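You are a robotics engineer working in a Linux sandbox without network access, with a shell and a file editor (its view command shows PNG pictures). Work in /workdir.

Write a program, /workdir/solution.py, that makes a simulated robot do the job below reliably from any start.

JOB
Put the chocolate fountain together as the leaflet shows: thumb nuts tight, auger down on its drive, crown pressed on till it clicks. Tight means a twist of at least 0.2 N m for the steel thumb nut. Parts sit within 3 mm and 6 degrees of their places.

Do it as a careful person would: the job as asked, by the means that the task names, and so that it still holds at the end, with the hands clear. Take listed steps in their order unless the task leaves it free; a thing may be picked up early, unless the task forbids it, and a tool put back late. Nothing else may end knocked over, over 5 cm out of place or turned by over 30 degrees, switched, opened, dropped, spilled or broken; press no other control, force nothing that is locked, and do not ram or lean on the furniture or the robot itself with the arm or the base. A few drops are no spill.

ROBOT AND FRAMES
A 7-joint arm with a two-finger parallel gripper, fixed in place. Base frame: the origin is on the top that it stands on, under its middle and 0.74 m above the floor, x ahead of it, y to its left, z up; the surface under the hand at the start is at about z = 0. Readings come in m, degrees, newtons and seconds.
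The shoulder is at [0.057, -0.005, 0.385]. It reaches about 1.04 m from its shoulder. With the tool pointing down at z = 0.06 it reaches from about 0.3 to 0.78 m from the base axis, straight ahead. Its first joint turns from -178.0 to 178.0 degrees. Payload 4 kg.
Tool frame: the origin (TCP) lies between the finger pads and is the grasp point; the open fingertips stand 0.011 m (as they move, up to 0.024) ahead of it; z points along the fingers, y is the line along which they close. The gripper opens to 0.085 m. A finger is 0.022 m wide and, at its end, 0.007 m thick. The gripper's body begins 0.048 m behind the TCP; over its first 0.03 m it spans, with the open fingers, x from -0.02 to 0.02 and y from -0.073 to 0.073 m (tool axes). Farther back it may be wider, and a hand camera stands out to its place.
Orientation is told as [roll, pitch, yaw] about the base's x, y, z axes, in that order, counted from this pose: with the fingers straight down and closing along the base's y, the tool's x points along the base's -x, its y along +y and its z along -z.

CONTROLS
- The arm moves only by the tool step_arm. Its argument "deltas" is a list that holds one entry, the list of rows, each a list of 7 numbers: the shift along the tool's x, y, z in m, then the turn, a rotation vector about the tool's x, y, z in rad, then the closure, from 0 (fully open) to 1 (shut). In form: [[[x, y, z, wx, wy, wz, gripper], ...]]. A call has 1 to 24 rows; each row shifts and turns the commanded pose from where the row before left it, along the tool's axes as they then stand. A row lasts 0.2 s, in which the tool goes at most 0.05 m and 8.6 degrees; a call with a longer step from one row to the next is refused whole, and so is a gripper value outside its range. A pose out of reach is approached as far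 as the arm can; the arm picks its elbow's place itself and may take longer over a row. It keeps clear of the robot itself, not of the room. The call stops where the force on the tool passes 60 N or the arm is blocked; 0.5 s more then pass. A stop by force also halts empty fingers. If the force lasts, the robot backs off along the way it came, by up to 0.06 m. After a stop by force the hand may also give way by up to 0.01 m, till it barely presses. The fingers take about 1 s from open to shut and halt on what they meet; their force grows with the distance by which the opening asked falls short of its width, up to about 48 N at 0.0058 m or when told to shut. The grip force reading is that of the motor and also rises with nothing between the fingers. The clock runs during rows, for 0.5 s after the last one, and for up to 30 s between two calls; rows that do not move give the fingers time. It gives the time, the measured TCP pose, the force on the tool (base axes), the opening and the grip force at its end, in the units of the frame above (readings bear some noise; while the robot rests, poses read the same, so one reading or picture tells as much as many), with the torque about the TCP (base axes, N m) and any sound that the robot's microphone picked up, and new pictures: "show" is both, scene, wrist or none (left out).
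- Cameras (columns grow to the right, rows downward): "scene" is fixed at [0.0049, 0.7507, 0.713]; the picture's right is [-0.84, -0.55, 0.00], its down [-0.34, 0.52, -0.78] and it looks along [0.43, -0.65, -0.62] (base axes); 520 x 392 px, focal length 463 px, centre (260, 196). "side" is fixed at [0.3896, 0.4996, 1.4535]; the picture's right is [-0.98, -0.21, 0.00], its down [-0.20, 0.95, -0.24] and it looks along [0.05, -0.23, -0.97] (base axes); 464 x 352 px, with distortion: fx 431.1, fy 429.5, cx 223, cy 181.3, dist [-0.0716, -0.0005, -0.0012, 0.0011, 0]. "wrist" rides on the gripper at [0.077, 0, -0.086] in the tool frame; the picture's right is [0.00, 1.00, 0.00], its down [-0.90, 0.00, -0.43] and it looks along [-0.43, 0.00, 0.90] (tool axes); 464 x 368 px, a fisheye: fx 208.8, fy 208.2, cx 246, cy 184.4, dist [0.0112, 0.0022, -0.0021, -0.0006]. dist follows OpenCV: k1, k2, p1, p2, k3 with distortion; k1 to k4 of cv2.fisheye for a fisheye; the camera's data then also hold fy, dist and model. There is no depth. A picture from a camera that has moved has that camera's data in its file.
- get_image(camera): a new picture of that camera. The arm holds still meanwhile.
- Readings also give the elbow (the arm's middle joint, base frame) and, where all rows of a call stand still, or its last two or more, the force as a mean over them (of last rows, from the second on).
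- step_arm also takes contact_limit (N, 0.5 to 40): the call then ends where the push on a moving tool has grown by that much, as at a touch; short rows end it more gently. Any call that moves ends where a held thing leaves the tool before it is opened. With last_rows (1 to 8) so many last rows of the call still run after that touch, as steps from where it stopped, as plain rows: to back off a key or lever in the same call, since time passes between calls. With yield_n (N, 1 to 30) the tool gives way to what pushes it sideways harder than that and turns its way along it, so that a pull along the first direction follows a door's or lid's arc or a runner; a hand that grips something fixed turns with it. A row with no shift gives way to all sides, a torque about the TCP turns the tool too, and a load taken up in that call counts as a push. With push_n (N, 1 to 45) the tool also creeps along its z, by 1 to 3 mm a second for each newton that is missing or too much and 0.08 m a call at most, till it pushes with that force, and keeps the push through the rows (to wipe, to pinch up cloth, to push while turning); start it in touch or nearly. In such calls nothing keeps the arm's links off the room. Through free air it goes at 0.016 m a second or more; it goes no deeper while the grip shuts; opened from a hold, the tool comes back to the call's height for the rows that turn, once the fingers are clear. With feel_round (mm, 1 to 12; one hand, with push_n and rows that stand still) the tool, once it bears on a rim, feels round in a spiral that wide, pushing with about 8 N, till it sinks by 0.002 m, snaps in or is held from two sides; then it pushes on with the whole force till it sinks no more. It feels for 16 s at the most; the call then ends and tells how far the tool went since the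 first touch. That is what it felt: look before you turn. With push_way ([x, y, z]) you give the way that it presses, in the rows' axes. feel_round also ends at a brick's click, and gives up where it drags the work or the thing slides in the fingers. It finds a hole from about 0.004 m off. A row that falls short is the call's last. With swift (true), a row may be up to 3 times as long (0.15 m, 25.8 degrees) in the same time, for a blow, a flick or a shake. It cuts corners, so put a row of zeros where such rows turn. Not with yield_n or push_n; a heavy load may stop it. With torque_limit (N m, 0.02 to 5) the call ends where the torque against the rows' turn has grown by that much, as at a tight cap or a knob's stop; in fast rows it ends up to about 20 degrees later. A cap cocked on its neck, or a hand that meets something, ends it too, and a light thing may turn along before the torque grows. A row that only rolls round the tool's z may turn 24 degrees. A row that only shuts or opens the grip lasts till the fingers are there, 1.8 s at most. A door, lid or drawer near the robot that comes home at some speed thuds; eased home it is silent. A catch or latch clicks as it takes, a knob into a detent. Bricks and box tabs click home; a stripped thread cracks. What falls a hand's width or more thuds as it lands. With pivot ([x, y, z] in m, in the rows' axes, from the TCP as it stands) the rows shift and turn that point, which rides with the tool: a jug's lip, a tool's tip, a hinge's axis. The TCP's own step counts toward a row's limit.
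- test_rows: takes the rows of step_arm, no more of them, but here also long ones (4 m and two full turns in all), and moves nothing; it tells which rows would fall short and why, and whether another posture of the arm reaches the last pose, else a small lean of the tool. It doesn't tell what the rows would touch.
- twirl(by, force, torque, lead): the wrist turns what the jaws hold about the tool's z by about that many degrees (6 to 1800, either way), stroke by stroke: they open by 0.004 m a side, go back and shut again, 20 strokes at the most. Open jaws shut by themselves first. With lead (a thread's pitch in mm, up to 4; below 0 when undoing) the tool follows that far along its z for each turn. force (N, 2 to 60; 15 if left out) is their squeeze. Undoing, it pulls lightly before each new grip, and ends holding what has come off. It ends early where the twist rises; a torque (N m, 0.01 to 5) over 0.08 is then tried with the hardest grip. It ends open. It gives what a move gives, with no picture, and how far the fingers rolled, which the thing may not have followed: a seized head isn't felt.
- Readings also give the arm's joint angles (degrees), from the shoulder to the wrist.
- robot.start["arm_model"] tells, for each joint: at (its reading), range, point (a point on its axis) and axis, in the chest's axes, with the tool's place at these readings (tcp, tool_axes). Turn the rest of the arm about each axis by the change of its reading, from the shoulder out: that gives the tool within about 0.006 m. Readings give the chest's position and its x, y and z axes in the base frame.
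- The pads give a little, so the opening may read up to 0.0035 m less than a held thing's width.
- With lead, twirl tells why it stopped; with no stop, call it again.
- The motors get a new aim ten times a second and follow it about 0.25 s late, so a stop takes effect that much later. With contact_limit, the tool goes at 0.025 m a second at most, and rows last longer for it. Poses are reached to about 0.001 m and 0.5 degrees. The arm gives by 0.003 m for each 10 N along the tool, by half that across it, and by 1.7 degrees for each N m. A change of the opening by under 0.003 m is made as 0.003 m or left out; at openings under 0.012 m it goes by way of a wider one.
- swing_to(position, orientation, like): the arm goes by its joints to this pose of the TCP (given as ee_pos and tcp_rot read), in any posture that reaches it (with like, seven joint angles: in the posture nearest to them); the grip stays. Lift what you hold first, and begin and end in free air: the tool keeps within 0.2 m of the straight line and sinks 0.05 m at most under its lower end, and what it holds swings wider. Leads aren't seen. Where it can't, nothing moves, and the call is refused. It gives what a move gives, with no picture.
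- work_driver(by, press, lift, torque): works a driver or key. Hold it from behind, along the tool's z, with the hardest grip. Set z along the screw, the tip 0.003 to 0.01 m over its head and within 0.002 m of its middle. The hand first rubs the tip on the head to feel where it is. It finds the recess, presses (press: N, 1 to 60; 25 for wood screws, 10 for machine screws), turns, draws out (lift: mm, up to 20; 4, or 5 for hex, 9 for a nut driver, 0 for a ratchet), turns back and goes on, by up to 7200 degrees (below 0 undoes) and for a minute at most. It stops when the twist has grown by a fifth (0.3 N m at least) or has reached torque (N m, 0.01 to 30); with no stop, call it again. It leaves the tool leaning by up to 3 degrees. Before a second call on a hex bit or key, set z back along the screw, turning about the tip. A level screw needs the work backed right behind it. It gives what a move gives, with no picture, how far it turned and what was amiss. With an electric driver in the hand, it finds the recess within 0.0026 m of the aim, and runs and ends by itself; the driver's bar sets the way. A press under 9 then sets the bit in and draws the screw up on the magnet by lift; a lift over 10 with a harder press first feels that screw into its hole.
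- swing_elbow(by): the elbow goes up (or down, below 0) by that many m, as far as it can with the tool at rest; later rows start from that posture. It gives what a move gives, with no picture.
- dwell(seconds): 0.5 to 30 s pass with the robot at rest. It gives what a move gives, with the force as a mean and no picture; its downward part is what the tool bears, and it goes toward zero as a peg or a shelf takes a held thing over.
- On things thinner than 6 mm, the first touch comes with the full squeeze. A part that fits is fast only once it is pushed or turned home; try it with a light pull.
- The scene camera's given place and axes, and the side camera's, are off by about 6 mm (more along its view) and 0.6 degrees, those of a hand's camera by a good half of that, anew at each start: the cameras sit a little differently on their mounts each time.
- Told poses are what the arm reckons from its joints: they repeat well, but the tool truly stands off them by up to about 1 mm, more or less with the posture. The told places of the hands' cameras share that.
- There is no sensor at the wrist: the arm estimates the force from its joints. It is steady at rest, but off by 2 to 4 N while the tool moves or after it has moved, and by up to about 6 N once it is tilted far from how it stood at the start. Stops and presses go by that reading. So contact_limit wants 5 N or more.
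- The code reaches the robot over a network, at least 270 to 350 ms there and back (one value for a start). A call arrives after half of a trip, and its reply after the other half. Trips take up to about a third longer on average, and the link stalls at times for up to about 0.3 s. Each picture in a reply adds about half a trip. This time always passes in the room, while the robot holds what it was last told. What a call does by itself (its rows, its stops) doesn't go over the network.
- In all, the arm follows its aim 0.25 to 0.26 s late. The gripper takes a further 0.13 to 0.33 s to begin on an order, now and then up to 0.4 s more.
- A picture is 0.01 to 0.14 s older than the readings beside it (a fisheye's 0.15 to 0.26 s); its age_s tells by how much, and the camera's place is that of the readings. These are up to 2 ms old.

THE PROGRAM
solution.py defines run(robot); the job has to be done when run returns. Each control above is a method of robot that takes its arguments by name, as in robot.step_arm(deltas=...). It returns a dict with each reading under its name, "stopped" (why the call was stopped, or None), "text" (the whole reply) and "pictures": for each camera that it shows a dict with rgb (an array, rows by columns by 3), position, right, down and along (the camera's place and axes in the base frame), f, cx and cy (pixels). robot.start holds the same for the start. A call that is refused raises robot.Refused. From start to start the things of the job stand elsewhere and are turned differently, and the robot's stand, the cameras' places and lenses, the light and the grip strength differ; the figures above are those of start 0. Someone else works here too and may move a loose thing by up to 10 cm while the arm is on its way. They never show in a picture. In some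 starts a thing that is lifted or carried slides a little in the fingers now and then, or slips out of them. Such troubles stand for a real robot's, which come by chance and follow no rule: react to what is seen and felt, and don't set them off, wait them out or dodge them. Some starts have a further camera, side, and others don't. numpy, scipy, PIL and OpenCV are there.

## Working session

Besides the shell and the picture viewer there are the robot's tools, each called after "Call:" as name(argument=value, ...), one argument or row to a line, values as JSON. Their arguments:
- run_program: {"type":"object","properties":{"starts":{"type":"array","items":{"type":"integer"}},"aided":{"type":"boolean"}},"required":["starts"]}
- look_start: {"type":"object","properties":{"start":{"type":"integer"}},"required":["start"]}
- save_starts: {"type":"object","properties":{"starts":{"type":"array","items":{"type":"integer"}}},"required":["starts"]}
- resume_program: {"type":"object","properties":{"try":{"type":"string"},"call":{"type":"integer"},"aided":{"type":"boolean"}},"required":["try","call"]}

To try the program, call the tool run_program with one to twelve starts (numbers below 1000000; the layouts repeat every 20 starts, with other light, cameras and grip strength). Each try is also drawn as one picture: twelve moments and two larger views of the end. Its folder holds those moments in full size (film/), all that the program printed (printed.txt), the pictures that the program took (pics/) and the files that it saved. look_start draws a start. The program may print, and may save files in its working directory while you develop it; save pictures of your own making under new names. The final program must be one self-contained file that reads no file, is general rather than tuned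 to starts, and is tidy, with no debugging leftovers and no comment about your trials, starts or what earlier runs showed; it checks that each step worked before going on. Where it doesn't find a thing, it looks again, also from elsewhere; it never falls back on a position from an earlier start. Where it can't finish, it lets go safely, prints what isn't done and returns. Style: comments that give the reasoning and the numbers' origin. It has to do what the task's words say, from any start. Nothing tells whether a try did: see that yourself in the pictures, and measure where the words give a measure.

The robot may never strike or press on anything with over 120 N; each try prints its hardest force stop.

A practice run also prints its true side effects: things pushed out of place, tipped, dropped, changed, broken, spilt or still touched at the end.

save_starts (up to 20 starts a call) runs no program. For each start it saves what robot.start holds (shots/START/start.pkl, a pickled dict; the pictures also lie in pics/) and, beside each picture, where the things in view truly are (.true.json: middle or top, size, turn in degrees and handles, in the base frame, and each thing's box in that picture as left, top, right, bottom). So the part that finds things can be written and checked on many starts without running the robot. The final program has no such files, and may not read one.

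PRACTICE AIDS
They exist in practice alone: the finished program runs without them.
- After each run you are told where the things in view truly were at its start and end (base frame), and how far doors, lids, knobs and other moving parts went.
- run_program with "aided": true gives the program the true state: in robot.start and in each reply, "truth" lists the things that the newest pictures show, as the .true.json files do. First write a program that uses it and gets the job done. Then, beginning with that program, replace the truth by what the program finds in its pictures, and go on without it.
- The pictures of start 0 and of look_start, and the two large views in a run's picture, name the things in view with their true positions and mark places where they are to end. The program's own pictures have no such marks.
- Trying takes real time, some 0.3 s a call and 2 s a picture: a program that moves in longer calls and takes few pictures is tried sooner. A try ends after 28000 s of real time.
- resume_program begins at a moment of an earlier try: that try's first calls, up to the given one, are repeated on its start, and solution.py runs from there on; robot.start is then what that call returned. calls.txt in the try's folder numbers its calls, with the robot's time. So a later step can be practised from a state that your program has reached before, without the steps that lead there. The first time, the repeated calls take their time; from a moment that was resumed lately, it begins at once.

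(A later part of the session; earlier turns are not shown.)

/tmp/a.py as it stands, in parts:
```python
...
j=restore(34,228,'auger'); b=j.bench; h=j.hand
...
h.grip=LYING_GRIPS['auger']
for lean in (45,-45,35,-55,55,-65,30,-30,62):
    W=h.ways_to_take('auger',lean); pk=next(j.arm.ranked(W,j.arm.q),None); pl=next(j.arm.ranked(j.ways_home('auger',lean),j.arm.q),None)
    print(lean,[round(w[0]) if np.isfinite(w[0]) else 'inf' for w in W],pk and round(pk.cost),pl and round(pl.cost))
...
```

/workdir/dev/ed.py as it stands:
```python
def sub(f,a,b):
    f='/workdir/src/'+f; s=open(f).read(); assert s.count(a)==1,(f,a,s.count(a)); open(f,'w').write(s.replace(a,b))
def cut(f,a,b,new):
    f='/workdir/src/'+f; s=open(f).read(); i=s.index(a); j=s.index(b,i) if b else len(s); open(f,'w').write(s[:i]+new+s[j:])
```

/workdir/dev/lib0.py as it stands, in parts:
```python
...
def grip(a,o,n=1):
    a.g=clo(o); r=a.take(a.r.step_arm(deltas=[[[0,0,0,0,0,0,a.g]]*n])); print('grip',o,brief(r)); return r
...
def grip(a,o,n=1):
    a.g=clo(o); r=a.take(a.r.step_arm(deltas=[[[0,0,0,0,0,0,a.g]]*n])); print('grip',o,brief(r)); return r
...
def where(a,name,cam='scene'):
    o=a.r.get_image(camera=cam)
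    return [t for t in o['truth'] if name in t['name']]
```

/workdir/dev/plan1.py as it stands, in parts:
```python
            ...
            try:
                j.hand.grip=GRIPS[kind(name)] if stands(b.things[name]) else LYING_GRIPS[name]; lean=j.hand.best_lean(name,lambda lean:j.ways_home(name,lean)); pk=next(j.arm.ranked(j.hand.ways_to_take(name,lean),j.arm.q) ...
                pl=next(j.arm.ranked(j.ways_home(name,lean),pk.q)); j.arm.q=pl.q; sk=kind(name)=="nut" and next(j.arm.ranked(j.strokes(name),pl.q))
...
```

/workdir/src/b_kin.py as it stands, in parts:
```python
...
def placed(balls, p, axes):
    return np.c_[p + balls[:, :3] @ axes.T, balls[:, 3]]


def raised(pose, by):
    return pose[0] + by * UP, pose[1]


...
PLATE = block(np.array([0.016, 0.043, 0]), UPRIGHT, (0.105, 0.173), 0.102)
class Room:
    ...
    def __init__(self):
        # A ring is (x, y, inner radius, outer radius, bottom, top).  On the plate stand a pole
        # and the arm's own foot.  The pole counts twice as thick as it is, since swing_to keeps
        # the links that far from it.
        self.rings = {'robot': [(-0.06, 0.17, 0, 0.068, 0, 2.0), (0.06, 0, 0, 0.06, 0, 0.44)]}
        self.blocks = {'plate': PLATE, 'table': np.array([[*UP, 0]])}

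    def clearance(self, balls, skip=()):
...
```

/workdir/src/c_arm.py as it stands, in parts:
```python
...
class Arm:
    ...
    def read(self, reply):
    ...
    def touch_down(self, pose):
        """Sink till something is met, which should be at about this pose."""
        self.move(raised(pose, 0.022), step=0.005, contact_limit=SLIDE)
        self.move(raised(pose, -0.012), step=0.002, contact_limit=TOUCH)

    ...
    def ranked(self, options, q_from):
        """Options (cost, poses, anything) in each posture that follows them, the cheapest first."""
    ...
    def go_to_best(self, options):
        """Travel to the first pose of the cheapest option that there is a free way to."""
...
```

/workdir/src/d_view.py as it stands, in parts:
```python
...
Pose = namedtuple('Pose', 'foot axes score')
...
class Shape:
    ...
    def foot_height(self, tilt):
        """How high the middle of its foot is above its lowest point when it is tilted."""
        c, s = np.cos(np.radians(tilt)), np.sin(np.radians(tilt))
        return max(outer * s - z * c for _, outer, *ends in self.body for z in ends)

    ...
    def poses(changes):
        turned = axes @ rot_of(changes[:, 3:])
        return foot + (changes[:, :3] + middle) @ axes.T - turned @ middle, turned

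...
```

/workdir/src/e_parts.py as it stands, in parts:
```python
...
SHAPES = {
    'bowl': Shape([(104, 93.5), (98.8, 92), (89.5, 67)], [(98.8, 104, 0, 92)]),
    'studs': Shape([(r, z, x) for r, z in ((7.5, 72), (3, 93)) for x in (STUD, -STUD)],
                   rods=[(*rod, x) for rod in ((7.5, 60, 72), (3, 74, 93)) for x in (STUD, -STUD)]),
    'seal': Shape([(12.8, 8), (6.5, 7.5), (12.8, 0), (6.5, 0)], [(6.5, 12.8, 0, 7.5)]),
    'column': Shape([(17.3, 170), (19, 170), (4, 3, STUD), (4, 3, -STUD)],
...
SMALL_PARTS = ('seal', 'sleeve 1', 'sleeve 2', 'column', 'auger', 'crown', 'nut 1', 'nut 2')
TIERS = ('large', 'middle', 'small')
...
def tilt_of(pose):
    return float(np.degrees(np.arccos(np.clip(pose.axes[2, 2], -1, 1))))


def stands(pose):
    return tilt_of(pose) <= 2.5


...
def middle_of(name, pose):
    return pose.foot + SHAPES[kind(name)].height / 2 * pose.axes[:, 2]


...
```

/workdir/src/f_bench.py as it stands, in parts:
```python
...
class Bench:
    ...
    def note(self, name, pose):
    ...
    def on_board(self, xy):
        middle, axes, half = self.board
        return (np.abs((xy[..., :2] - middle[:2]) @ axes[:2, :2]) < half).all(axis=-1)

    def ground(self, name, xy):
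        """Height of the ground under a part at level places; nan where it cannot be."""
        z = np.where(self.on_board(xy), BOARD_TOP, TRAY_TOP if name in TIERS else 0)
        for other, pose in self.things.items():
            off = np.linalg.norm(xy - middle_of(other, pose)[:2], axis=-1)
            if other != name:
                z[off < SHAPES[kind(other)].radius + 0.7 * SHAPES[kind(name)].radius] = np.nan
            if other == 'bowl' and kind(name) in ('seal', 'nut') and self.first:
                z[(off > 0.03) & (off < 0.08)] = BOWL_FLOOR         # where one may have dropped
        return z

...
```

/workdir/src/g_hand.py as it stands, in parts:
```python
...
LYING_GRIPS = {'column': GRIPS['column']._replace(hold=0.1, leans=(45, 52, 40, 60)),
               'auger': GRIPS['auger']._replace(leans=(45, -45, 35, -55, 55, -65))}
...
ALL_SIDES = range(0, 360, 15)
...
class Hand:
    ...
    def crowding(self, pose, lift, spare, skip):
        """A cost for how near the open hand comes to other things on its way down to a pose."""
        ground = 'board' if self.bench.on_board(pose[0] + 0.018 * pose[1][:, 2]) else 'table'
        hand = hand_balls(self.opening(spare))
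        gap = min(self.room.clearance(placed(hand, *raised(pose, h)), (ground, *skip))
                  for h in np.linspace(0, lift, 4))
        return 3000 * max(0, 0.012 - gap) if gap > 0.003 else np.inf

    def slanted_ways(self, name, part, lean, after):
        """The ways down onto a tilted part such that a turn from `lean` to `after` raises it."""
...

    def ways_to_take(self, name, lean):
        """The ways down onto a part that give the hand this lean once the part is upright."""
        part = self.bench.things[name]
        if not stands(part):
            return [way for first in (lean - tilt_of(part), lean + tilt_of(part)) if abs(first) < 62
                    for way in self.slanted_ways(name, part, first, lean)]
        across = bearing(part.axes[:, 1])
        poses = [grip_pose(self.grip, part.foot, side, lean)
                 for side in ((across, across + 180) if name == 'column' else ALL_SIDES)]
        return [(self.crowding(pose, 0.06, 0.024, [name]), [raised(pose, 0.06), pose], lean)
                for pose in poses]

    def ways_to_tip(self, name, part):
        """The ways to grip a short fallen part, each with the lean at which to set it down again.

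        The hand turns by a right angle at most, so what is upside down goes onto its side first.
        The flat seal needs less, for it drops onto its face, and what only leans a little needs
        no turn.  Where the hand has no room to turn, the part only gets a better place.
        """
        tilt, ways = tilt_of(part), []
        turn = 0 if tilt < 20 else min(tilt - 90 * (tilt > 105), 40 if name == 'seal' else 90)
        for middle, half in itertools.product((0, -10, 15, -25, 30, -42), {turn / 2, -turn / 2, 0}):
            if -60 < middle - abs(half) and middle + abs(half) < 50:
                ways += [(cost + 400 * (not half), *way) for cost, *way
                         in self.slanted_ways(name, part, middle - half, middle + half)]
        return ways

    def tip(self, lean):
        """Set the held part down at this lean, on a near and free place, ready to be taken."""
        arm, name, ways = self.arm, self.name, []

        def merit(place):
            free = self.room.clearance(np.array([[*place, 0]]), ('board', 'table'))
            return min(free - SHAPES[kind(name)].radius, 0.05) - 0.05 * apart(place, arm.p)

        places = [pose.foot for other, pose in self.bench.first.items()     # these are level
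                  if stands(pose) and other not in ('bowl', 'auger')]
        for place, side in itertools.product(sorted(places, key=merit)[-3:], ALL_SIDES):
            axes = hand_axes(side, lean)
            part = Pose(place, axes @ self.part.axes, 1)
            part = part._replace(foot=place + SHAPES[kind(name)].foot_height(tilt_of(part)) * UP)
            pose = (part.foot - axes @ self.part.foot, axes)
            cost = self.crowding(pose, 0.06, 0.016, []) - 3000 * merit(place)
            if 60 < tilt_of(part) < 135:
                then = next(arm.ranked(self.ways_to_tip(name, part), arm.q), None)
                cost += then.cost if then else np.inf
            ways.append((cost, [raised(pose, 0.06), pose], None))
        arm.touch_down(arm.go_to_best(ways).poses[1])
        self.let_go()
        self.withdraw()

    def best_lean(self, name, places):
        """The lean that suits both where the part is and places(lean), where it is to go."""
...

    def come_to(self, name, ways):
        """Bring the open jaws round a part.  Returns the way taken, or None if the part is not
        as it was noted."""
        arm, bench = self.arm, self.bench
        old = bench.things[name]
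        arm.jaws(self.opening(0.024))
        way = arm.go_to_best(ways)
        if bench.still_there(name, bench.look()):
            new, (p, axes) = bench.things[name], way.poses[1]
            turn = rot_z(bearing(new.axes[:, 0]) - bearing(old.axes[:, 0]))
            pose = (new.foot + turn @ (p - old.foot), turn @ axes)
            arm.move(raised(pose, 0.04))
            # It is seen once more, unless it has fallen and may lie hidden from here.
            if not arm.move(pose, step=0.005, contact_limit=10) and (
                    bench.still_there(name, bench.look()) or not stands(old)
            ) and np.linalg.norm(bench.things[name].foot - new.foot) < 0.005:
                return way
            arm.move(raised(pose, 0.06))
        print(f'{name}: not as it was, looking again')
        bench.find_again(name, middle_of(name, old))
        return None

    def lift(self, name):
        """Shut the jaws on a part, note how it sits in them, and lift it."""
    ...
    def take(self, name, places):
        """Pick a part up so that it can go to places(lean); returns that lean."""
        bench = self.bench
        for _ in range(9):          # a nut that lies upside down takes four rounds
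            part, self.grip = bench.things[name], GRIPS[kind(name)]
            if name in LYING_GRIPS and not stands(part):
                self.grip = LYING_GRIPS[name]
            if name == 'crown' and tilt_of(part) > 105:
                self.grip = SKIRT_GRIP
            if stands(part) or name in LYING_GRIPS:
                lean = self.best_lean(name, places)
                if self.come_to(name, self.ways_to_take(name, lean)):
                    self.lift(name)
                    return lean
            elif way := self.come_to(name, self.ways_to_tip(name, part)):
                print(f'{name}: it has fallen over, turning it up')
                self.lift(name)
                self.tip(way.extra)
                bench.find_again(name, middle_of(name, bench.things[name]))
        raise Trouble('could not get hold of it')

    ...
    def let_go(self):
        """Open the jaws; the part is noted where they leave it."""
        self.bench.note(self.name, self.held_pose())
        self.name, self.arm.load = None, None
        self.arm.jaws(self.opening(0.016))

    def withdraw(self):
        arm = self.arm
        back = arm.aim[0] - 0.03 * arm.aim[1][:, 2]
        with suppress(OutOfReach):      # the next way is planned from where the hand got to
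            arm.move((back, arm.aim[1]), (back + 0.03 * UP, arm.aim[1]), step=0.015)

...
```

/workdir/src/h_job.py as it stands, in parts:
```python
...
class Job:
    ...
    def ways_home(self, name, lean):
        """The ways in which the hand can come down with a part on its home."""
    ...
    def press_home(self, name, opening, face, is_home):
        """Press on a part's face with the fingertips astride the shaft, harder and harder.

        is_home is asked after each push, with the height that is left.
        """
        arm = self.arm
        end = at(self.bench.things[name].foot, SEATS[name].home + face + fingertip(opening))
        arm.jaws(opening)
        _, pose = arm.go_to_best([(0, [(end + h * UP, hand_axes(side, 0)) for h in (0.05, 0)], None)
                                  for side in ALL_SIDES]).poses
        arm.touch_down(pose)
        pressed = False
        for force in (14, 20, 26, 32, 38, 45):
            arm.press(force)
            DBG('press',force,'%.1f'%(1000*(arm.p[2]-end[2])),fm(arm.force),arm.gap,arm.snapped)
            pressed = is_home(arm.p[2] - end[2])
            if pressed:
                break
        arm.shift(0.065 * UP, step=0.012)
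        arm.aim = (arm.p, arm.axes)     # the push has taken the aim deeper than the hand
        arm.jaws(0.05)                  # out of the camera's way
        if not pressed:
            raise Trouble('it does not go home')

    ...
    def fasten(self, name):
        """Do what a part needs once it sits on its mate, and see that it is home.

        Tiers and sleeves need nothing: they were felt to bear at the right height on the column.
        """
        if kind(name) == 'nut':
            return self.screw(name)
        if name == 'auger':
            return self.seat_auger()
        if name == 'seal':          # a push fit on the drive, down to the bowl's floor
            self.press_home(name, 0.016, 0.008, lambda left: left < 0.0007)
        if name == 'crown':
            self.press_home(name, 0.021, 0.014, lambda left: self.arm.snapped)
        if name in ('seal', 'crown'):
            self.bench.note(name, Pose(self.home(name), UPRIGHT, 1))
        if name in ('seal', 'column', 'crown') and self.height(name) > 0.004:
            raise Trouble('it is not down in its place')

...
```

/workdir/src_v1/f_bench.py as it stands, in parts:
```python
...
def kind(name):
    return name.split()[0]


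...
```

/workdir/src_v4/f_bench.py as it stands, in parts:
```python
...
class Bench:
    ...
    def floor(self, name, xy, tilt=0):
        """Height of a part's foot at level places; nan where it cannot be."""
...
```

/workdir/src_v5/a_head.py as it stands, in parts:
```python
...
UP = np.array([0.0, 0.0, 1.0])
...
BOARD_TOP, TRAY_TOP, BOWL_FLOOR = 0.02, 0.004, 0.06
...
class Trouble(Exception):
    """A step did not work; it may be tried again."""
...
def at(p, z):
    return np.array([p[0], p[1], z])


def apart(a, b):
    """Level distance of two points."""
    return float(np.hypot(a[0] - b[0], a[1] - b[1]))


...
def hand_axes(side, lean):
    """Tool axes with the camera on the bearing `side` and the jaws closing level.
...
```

```bash
cd /workdir && cat > /tmp/e.py <<'E'
exec(open('/workdir/dev/ed.py').read())
cut('b_kin.py','''        # A ring is (x, y''','''        self.blocks = {''','''        # A ring is (x, y, inner radius, outer radius, bottom, top).  On the plate stand a pole
        # and the arm's own foot.  Both count about twice as thick as they are, since the robot
        # leaves the way that it was told in order to keep that far from them.
        self.rings = {'robot': [(-0.06, 0.17, 0, 0.068, 0, 2.0), (0.06, 0, 0, 0.1, 0, 0.4)]}
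''')
cut('f_bench.py','''        z = np.where(self.on_board(xy)''','''            if other == 'bowl' and''','''        z = np.where(self.on_board(xy), BOARD_TOP, TRAY_TOP if name in TIERS else 0)
        radius = SHAPES[kind(name)].radius
        z[(xy @ PLATE[:4, :2].T - PLATE[:4, 3]).max(axis=-1) < 0.7 * radius] = np.nan
        for other, pose in self.things.items():
            off = np.linalg.norm(xy - middle_of(other, pose)[:2], axis=-1)
            if other != name:
                z[off < SHAPES[kind(other)].radius + 0.7 * radius] = np.nan
''')
sub('h_job.py','''        if name == 'seal':          # a push fit on the drive, down to the bowl's floor
            self.press_home(name, 0.016, 0.008, lambda left: left < 0.0007)
''','''        if name == 'seal':
            # A push fit on the drive.  The arm tells heights to 1 mm: where as much is left after
            # a second, harder push, the seal bears on the bowl's floor.
            self.press_home(name, 0.016, 0.008,
                            lambda left: left[-1] < 0.0005 or max(left[-2:]) < 0.0017)
''')
sub('h_job.py','''        is_home is asked after each push, with the height that is left.
''','''        is_home is asked after each push, with the heights that have been left so far.
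''')
sub('h_job.py','''        pressed = False
        for force''','''        left = [np.inf]
        for force''')
sub('h_job.py','''            pressed = is_home(arm.p[2] - end[2])
            if pressed:
                break
''','''            left.append(arm.p[2] - end[2])
            if pressed := is_home(left):
                break
''')
cut('g_hand.py','''    def ways_to_take(self''','''        if not stands(part):''','''    def ways_to_take(self, name, part, lean):
        """The ways down onto a part that give the hand this lean once the part is upright."""
''')
cut('g_hand.py','''    def ways_to_tip(self''','''    def come_to(''','''    def ways_to_tip(self, name, part):
        """The ways to grip a part just to set it down better, each with the lean for that.

        The hand turns by a right angle at most, so what is upside down goes onto its side first.
        The flat seal needs less, for it drops onto its face.  A part that is long or only leans a
        little, or where the hand has no room to turn, merely gets a better place.
        """
        tilt, ways = tilt_of(part), []
        turn = min(tilt - 90 * (tilt > 105), 40 if name == 'seal' else 90)
        halves = (0,) if tilt < 20 or name in LYING_GRIPS else (turn / 2, -turn / 2, 0)
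        for middle, half in itertools.product((0, -10, 15, -25, 30, -42), halves):
            if -60 < middle - abs(half) and middle + abs(half) < 50:
                ways += [(cost + 400 * (not half), *way) for cost, *way
                         in self.slanted_ways(name, part, middle - half, middle + half)]
        return ways

    def tip(self, lean):
        """Set the held part down at this lean, on a near and free place, ready to be taken."""
        arm, name, shape, ways = self.arm, self.name, SHAPES[kind(self.name)], []

        def room_for(balls):
            return self.room.clearance(balls, ('board', 'table'))

        def merit(place):
            free = room_for(np.array([[*place, shape.radius]]))
            return min(free, 0.05) - 0.05 * apart(place, arm.p)

        # Where parts stood at first, the ground is known to be level.
        places = [self.bench.first[other].foot for other in (TIERS if name in TIERS else SMALL_PARTS)
                  if stands(self.bench.first[other]) and other != 'auger']
        for place, side in itertools.product(sorted(places, key=merit)[-3:], ALL_SIDES):
            axes = hand_axes(side, lean)
            part = Pose(place, axes @ self.part.axes, 1)
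            part = part._replace(foot=place - at(part.axes[:, 2], 0) * shape.height / 2
                                 + shape.foot_height(tilt_of(part)) * UP)
            pose = (part.foot - axes @ self.part.foot, axes)
            if room_for(placed(arm.load, *pose)) < 0:
                continue
            cost = self.crowding(pose, 0.06, 0.016, []) - 3000 * merit(place)
            if 60 < tilt_of(part) < 135:        # on its side, it must suit the next grip
                then = next(arm.ranked(self.ways_to_take(name, part, 45) if shape.long
                                       else self.ways_to_tip(name, part), arm.q), None)
                cost += then.cost if then else np.inf
            ways.append((cost, [raised(pose, 0.06), pose], None))
        arm.touch_down(arm.go_to_best(ways).poses[1])
        self.let_go()
        self.withdraw()

    def best_lean(self, name, places):
        """The lean that suits both where the part is and places(lean), where it is to go.

        None if the part cannot be taken so as it is.
        """
        arm, part, costs = self.arm, self.bench.things[name], {}
        for rank, lean in enumerate(self.grip.leans):
            if costs and min(costs.values()) < 25 * rank + 60:
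                break
            pick = next(arm.ranked(self.ways_to_take(name, part, lean), arm.q), None)
            if place := next(arm.ranked(places(lean), pick.q if pick else arm.q), None):
                costs[lean] = (pick.cost if pick else np.inf) + place.cost + 25 * rank
        if not costs:
            raise Trouble('its place is out of reach')
        return min(costs, key=costs.get) if min(costs.values()) < np.inf else None

''')
cut('g_hand.py','''            if stands(part) or name in LYING_GRIPS:
                lean''','''                self.lift(name)
                self.tip(''','''            lean = self.best_lean(name, places) if stands(part) or name in LYING_GRIPS else None
            if lean is not None:
                if self.come_to(name, self.ways_to_take(name, part, lean)):
                    self.lift(name)
                    return lean
            elif way := self.come_to(name, self.ways_to_tip(name, part)):
                print(f'{name}: it lies badly, setting it down better')
''')
E
python3 /tmp/e.py; sed -i 's/ways_to_take(name,lean)/ways_to_take(name,b.things[name],lean)/' dev/plan1.py
cat >> /tmp/a.py <<'E'
b.note('auger',Pose(np.array([.3129,.2898,.0339])-.1*A[:,2],A,1))
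print(h.best_lean('auger',lambda l:j.ways_home('auger',l)))
w=next(j.arm.ranked(h.ways_to_tip('auger',b.things['auger']),j.arm.q),None); print(w and (w.cost,w.extra))
E
sed -i "s/h.ways_to_take('auger',lean)/h.ways_to_take('auger',b.things['auger'],lean)/; s/for lean in (45,-45,35,-55,55,-65,30,-30,62)/for lean in ()/" /tmp/a.py; python3 /tmp/a.py | tail -2
export OMP_NUM_THREADS=1; cp /tmp/o1 /tmp/old; (python3 dev/plan1.py 0 1 2 3 4 5 6 7 8 9 > /tmp/o1 2>&1 & python3 dev/plan1.py 10 11 12 13 14 15 16 17 18 19 > /tmp/o2 2>&1; wait); cat /tmp/o1 /tmp/o2 | cut -c1-150
```

```text
None
(np.float64(434.3737046523447), 30)
0 sea:0/46/27 col:15/75/32 nut:20/22/39/s90l20 nut:20/21/49/s90l20 aug:0/43/36 lar:-62/64/46 sle:-56/24/27 mid:-54/22/28 sle:-56/27/27 sma:-42/39/32 c
1 sea:0/74/23 col:45/64/61 nut 1:none nut:20/21/61/s90l20 aug:0/71/45 lar:-62/37/41 sle:-56/50/33 mid:-54/16/33 sle:-56/42/34 sma:-42/20/25 cro:0/55/2
2 sea:0/28/31 col:15/65/27 nut:20/22/29/s90l20 nut:20/23/57/s45l44 aug:0/47/28 lar:-62/63/62 sle:-56/89/42 mid:-54/26/46 sle:-56/83/30 sma:-42/25/29 c
3 sea:0/20/12 col:15/62/24 nut:20/19/31/s90l20 nut:20/19/38/s90l20 aug:0/40/37 lar:-62/71/50 sle:-56/74/31 mid:-54/77/26 sle:-56/29/25 sma:-42/19/23 c
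4 sea:0/14/14 col:15/59/27 nut:20/20/28/s90l20 nut:20/19/39/s90l20 aug:0/39/51 lar:-62/58/40 sle:-56/70/26 mid:-54/68/29 sle:-56/27/23 sma:-42/30/28 c
5 sea:0/25/12 col:15/63/24 nut:20/17/34/s90l20 nut:20/25/47/s90l20 aug:0/28/36 lar:-62/57/41 sle:-56/79/45 mid:-54/21/34 sle:-56/41/33 sma:-42/30/30 c
6 sea:0/24/11 col:15/62/26 nut:20/18/27/s90l20 nut:20/18/52/s90l20 aug:0/48/34 lar:-62/65/46 sle:-56/76/29 mid:-54/23/34 sle:-56/82/29 sma:-42/26/26 c
7 sea:0/26/12 col:15/58/30 nut:20/18/26/s90l20 nut:20/22/48/s90l20 aug:0/25/59 lar:-62/72/27 sle:-56/50/26 mid:-54/51/41 sle:-56/26/23 sma:-42/21/25 c
8 sea:0/22/12 col:15/65/24 nut:20/18/33/s90l20 nut:20/18/42/s90l20 aug:0/40/32 lar:-62/66/49 sle:-56/72/29 mid:-54/25/37 sle:-56/81/30 sma:-42/25/28 c
9 sea:0/42/18 col:15/52/26 nut:20/21/34/s90l20 nut:20/26/44/s90l20 aug:0/28/40 lar:-62/71/32 sle:-56/36/26 mid:-54/27/23 sle:-52/46/27 sma:-42/28/29 c
10 sea:0/42/24 col:15/50/30 nut:20/22/26/s90l20 nut:20/21/54/s45l44 aug:0/48/38 lar:-62/54/53 sle:-56/63/37 mid:-54/38/35 sle:-56/82/28 sma:-42/19/24 
11 sea:0/15/12 col:15/43/26 nut:20/24/23/s90l20 nut:20/24/54/s90l20 aug:10/51/48 lar:-62/65/35 sle:-56/71/26 mid:-54/19/23 sle:-56/79/33 sma:-42/43/37
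12 sea:0/15/12 col:15/43/28 nut:20/18/26/s90l20 nut:20/43/31/s90l20 aug:10/38/36 lar:-62/67/35 sle:-56/21/25 mid:-54/22/28 sle:-56/25/22 sma:-42/47/40
13 sea:0/35/28 col:15/57/22 nut:20/23/38/s90l44 nut:20/28/47/s90l20 aug:10/38/33 lar:-62/67/58 sle:-56/72/39 mid:-54/32/45 sle:-56/85/28 sma:-42/28/31
14 sea:0/31/12 col:15/60/25 nut:20/20/25/s90l20 nut:20/22/49/s90l20 aug:0/26/38 lar:-62/73/46 sle:-56/39/25 mid:-54/21/23 sle:-52/49/21 sma:-42/27/29 
15 sea:0/39/21 col:15/73/30 nut:20/21/36/s45l20 nut:20/24/36/s90l20 aug:10/38/39 lar:-62/63/52 sle:-56/72/36 mid:-54/23/37 sle:-56/85/27 sma:-42/24/28
16 sea:0/37/16 col:15/64/26 nut:20/18/33/s90l20 nut:20/20/43/s90l20 aug:0/35/42 lar:-62/66/44 sle:-56/45/23 mid:-54/20/24 sle:-52/51/23 sma:-42/30/30 
17 sea:0/26/17 col:15/62/28 nut:20/22/36/s90l20 nut:20/29/45/s90l20 aug:0/39/38 lar:-62/60/41 sle:-56/41/33 mid:-54/18/32 sle:-56/44/36 sma:-42/23/26 
18 sea:0/20/12 col:15/57/25 nut:20/18/27/s90l20 nut:20/17/52/s90l20 aug:0/47/35 lar:-62/60/45 sle:-56/72/29 mid:-54/23/34 sle:-56/79/24 sma:-42/33/27 
19 sea:0/54/22 col:22/65/29 nut:20/22/27/s90l20 nut:20/26/47/s90l20 aug:0/55/45 lar:-62/70/34 sle:-56/37/29 mid:-54/22/23 sle:-52/49/32 sma:-42/29/29 
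```

```bash
cd /workdir && cat build.sh && wc -l src/*.py && grep -n "DBG" src/*.py
```

```text
#!/bin/sh
# usage: build.sh extra files...   (dev build) ; no args: final build
cd /workdir
cat src/*.py "$@" > solution.py
python3 -m py_compile solution.py
   87 src/a_head.py
  199 src/b_kin.py
  189 src/c_arm.py
  307 src/d_view.py
  120 src/e_parts.py
  350 src/f_bench.py
  331 src/g_hand.py
  336 src/h_job.py
 1919 total
src/f_bench.py:121:        DBG('find',name,[(int(tilt_of(p)),int(bearing(p.axes[:,2])),round(p.score,2)) for p in sorted(found,key=lambda p:-p.score)[:12:2]])
src/f_bench.py:241:            DBG('base views',fm(1000*(seen[0].foot-seen[1].foot)[:2]),'%.2f %.2f'%(seen[0].score,seen[1].score))
src/f_bench.py:256:        DBG('base moved',fm(1000*(foot-old.foot)[:2]),'turn %.1f'%turn,'at',fm(1000*foot[:2]),'%.1f'%bearing((rot_z(turn) @ old.axes)[:,0]))
src/f_bench.py:263:        DBG('there',name,fm(1000*(pose.foot-old.foot)),'%.2f'%pose.score)
src/f_bench.py:270:            DBG('ends',name,'%.2f %.2f'%(pose.score,other.score))
src/f_bench.py:282:        DBG('far',name,[(fm(1000*middle_of(name,p)),int(tilt_of(p)),round(p.score,2)) for p in seen[:3]])
src/f_bench.py:291:            DBG('spots',[(fm(1000*s),'%.2f'%o) for s,o in zip(grid[peaks][np.argsort(-odd[peaks])[:4]],-np.sort(-odd[peaks]))])
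src/f_bench.py:321:                    DBG('neighbour gone',other)
src/f_bench.py:350:        DBG('found',name,fm(1000*middle_of(name,self.things[name])),'tilt %.0f'%tilt_of(self.things[name]),'%.2f'%self.things[name].score)
src/g_hand.py:205:        DBG('drawn out',fm(1000*shift),'%.4f'%merit(shift))
src/g_hand.py:258:        DBG('hold',name,fm(1000*shifts.mean(0)@old.axes),'%.1f'%(1000*aside),'tilt %.1f'%tilt,'s %.2f/%.2f'%(new.score,old.score))
src/g_hand.py:293:            DBG('enter',self.name,fm(1000*offset[:2]),'stop %.1f'%(1000*stop),fm(self.arm.force))
src/g_hand.py:307:            DBG('down',self.name,'stop %.1f'%(1000*(stop-place[2])),fm(self.arm.force))
src/h_job.py:79:        DBG('base',fm(1000*(seen.foot-bowl.foot)[:2]),'%.2f'%seen.score)
src/h_job.py:106:        DBG('seen',name,fm(1000*(pose.foot-self.home(name))),'%.2f'%pose.score)
src/h_job.py:134:            DBG('press',force,'%.1f'%(1000*(arm.p[2]-end[2])),fm(arm.force),arm.gap,arm.snapped)
src/h_job.py:160:        DBG('nut',fm(1000*(pose.foot-foot)),'z %.1f'%(1000*pose.foot[2]),'%.2f'%pose.score,fm(self.arm.force))
src/h_job.py:176:                DBG('pried',fm(1000*np.array(gaps)))
src/h_job.py:178:        DBG('not pried',fm(1000*np.array(gaps)))
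src/h_job.py:213:                if stiff: DBG('stop',stroke,'%.0f'%turned())
src/h_job.py:317:                DBG('TROUBLE',new)
```

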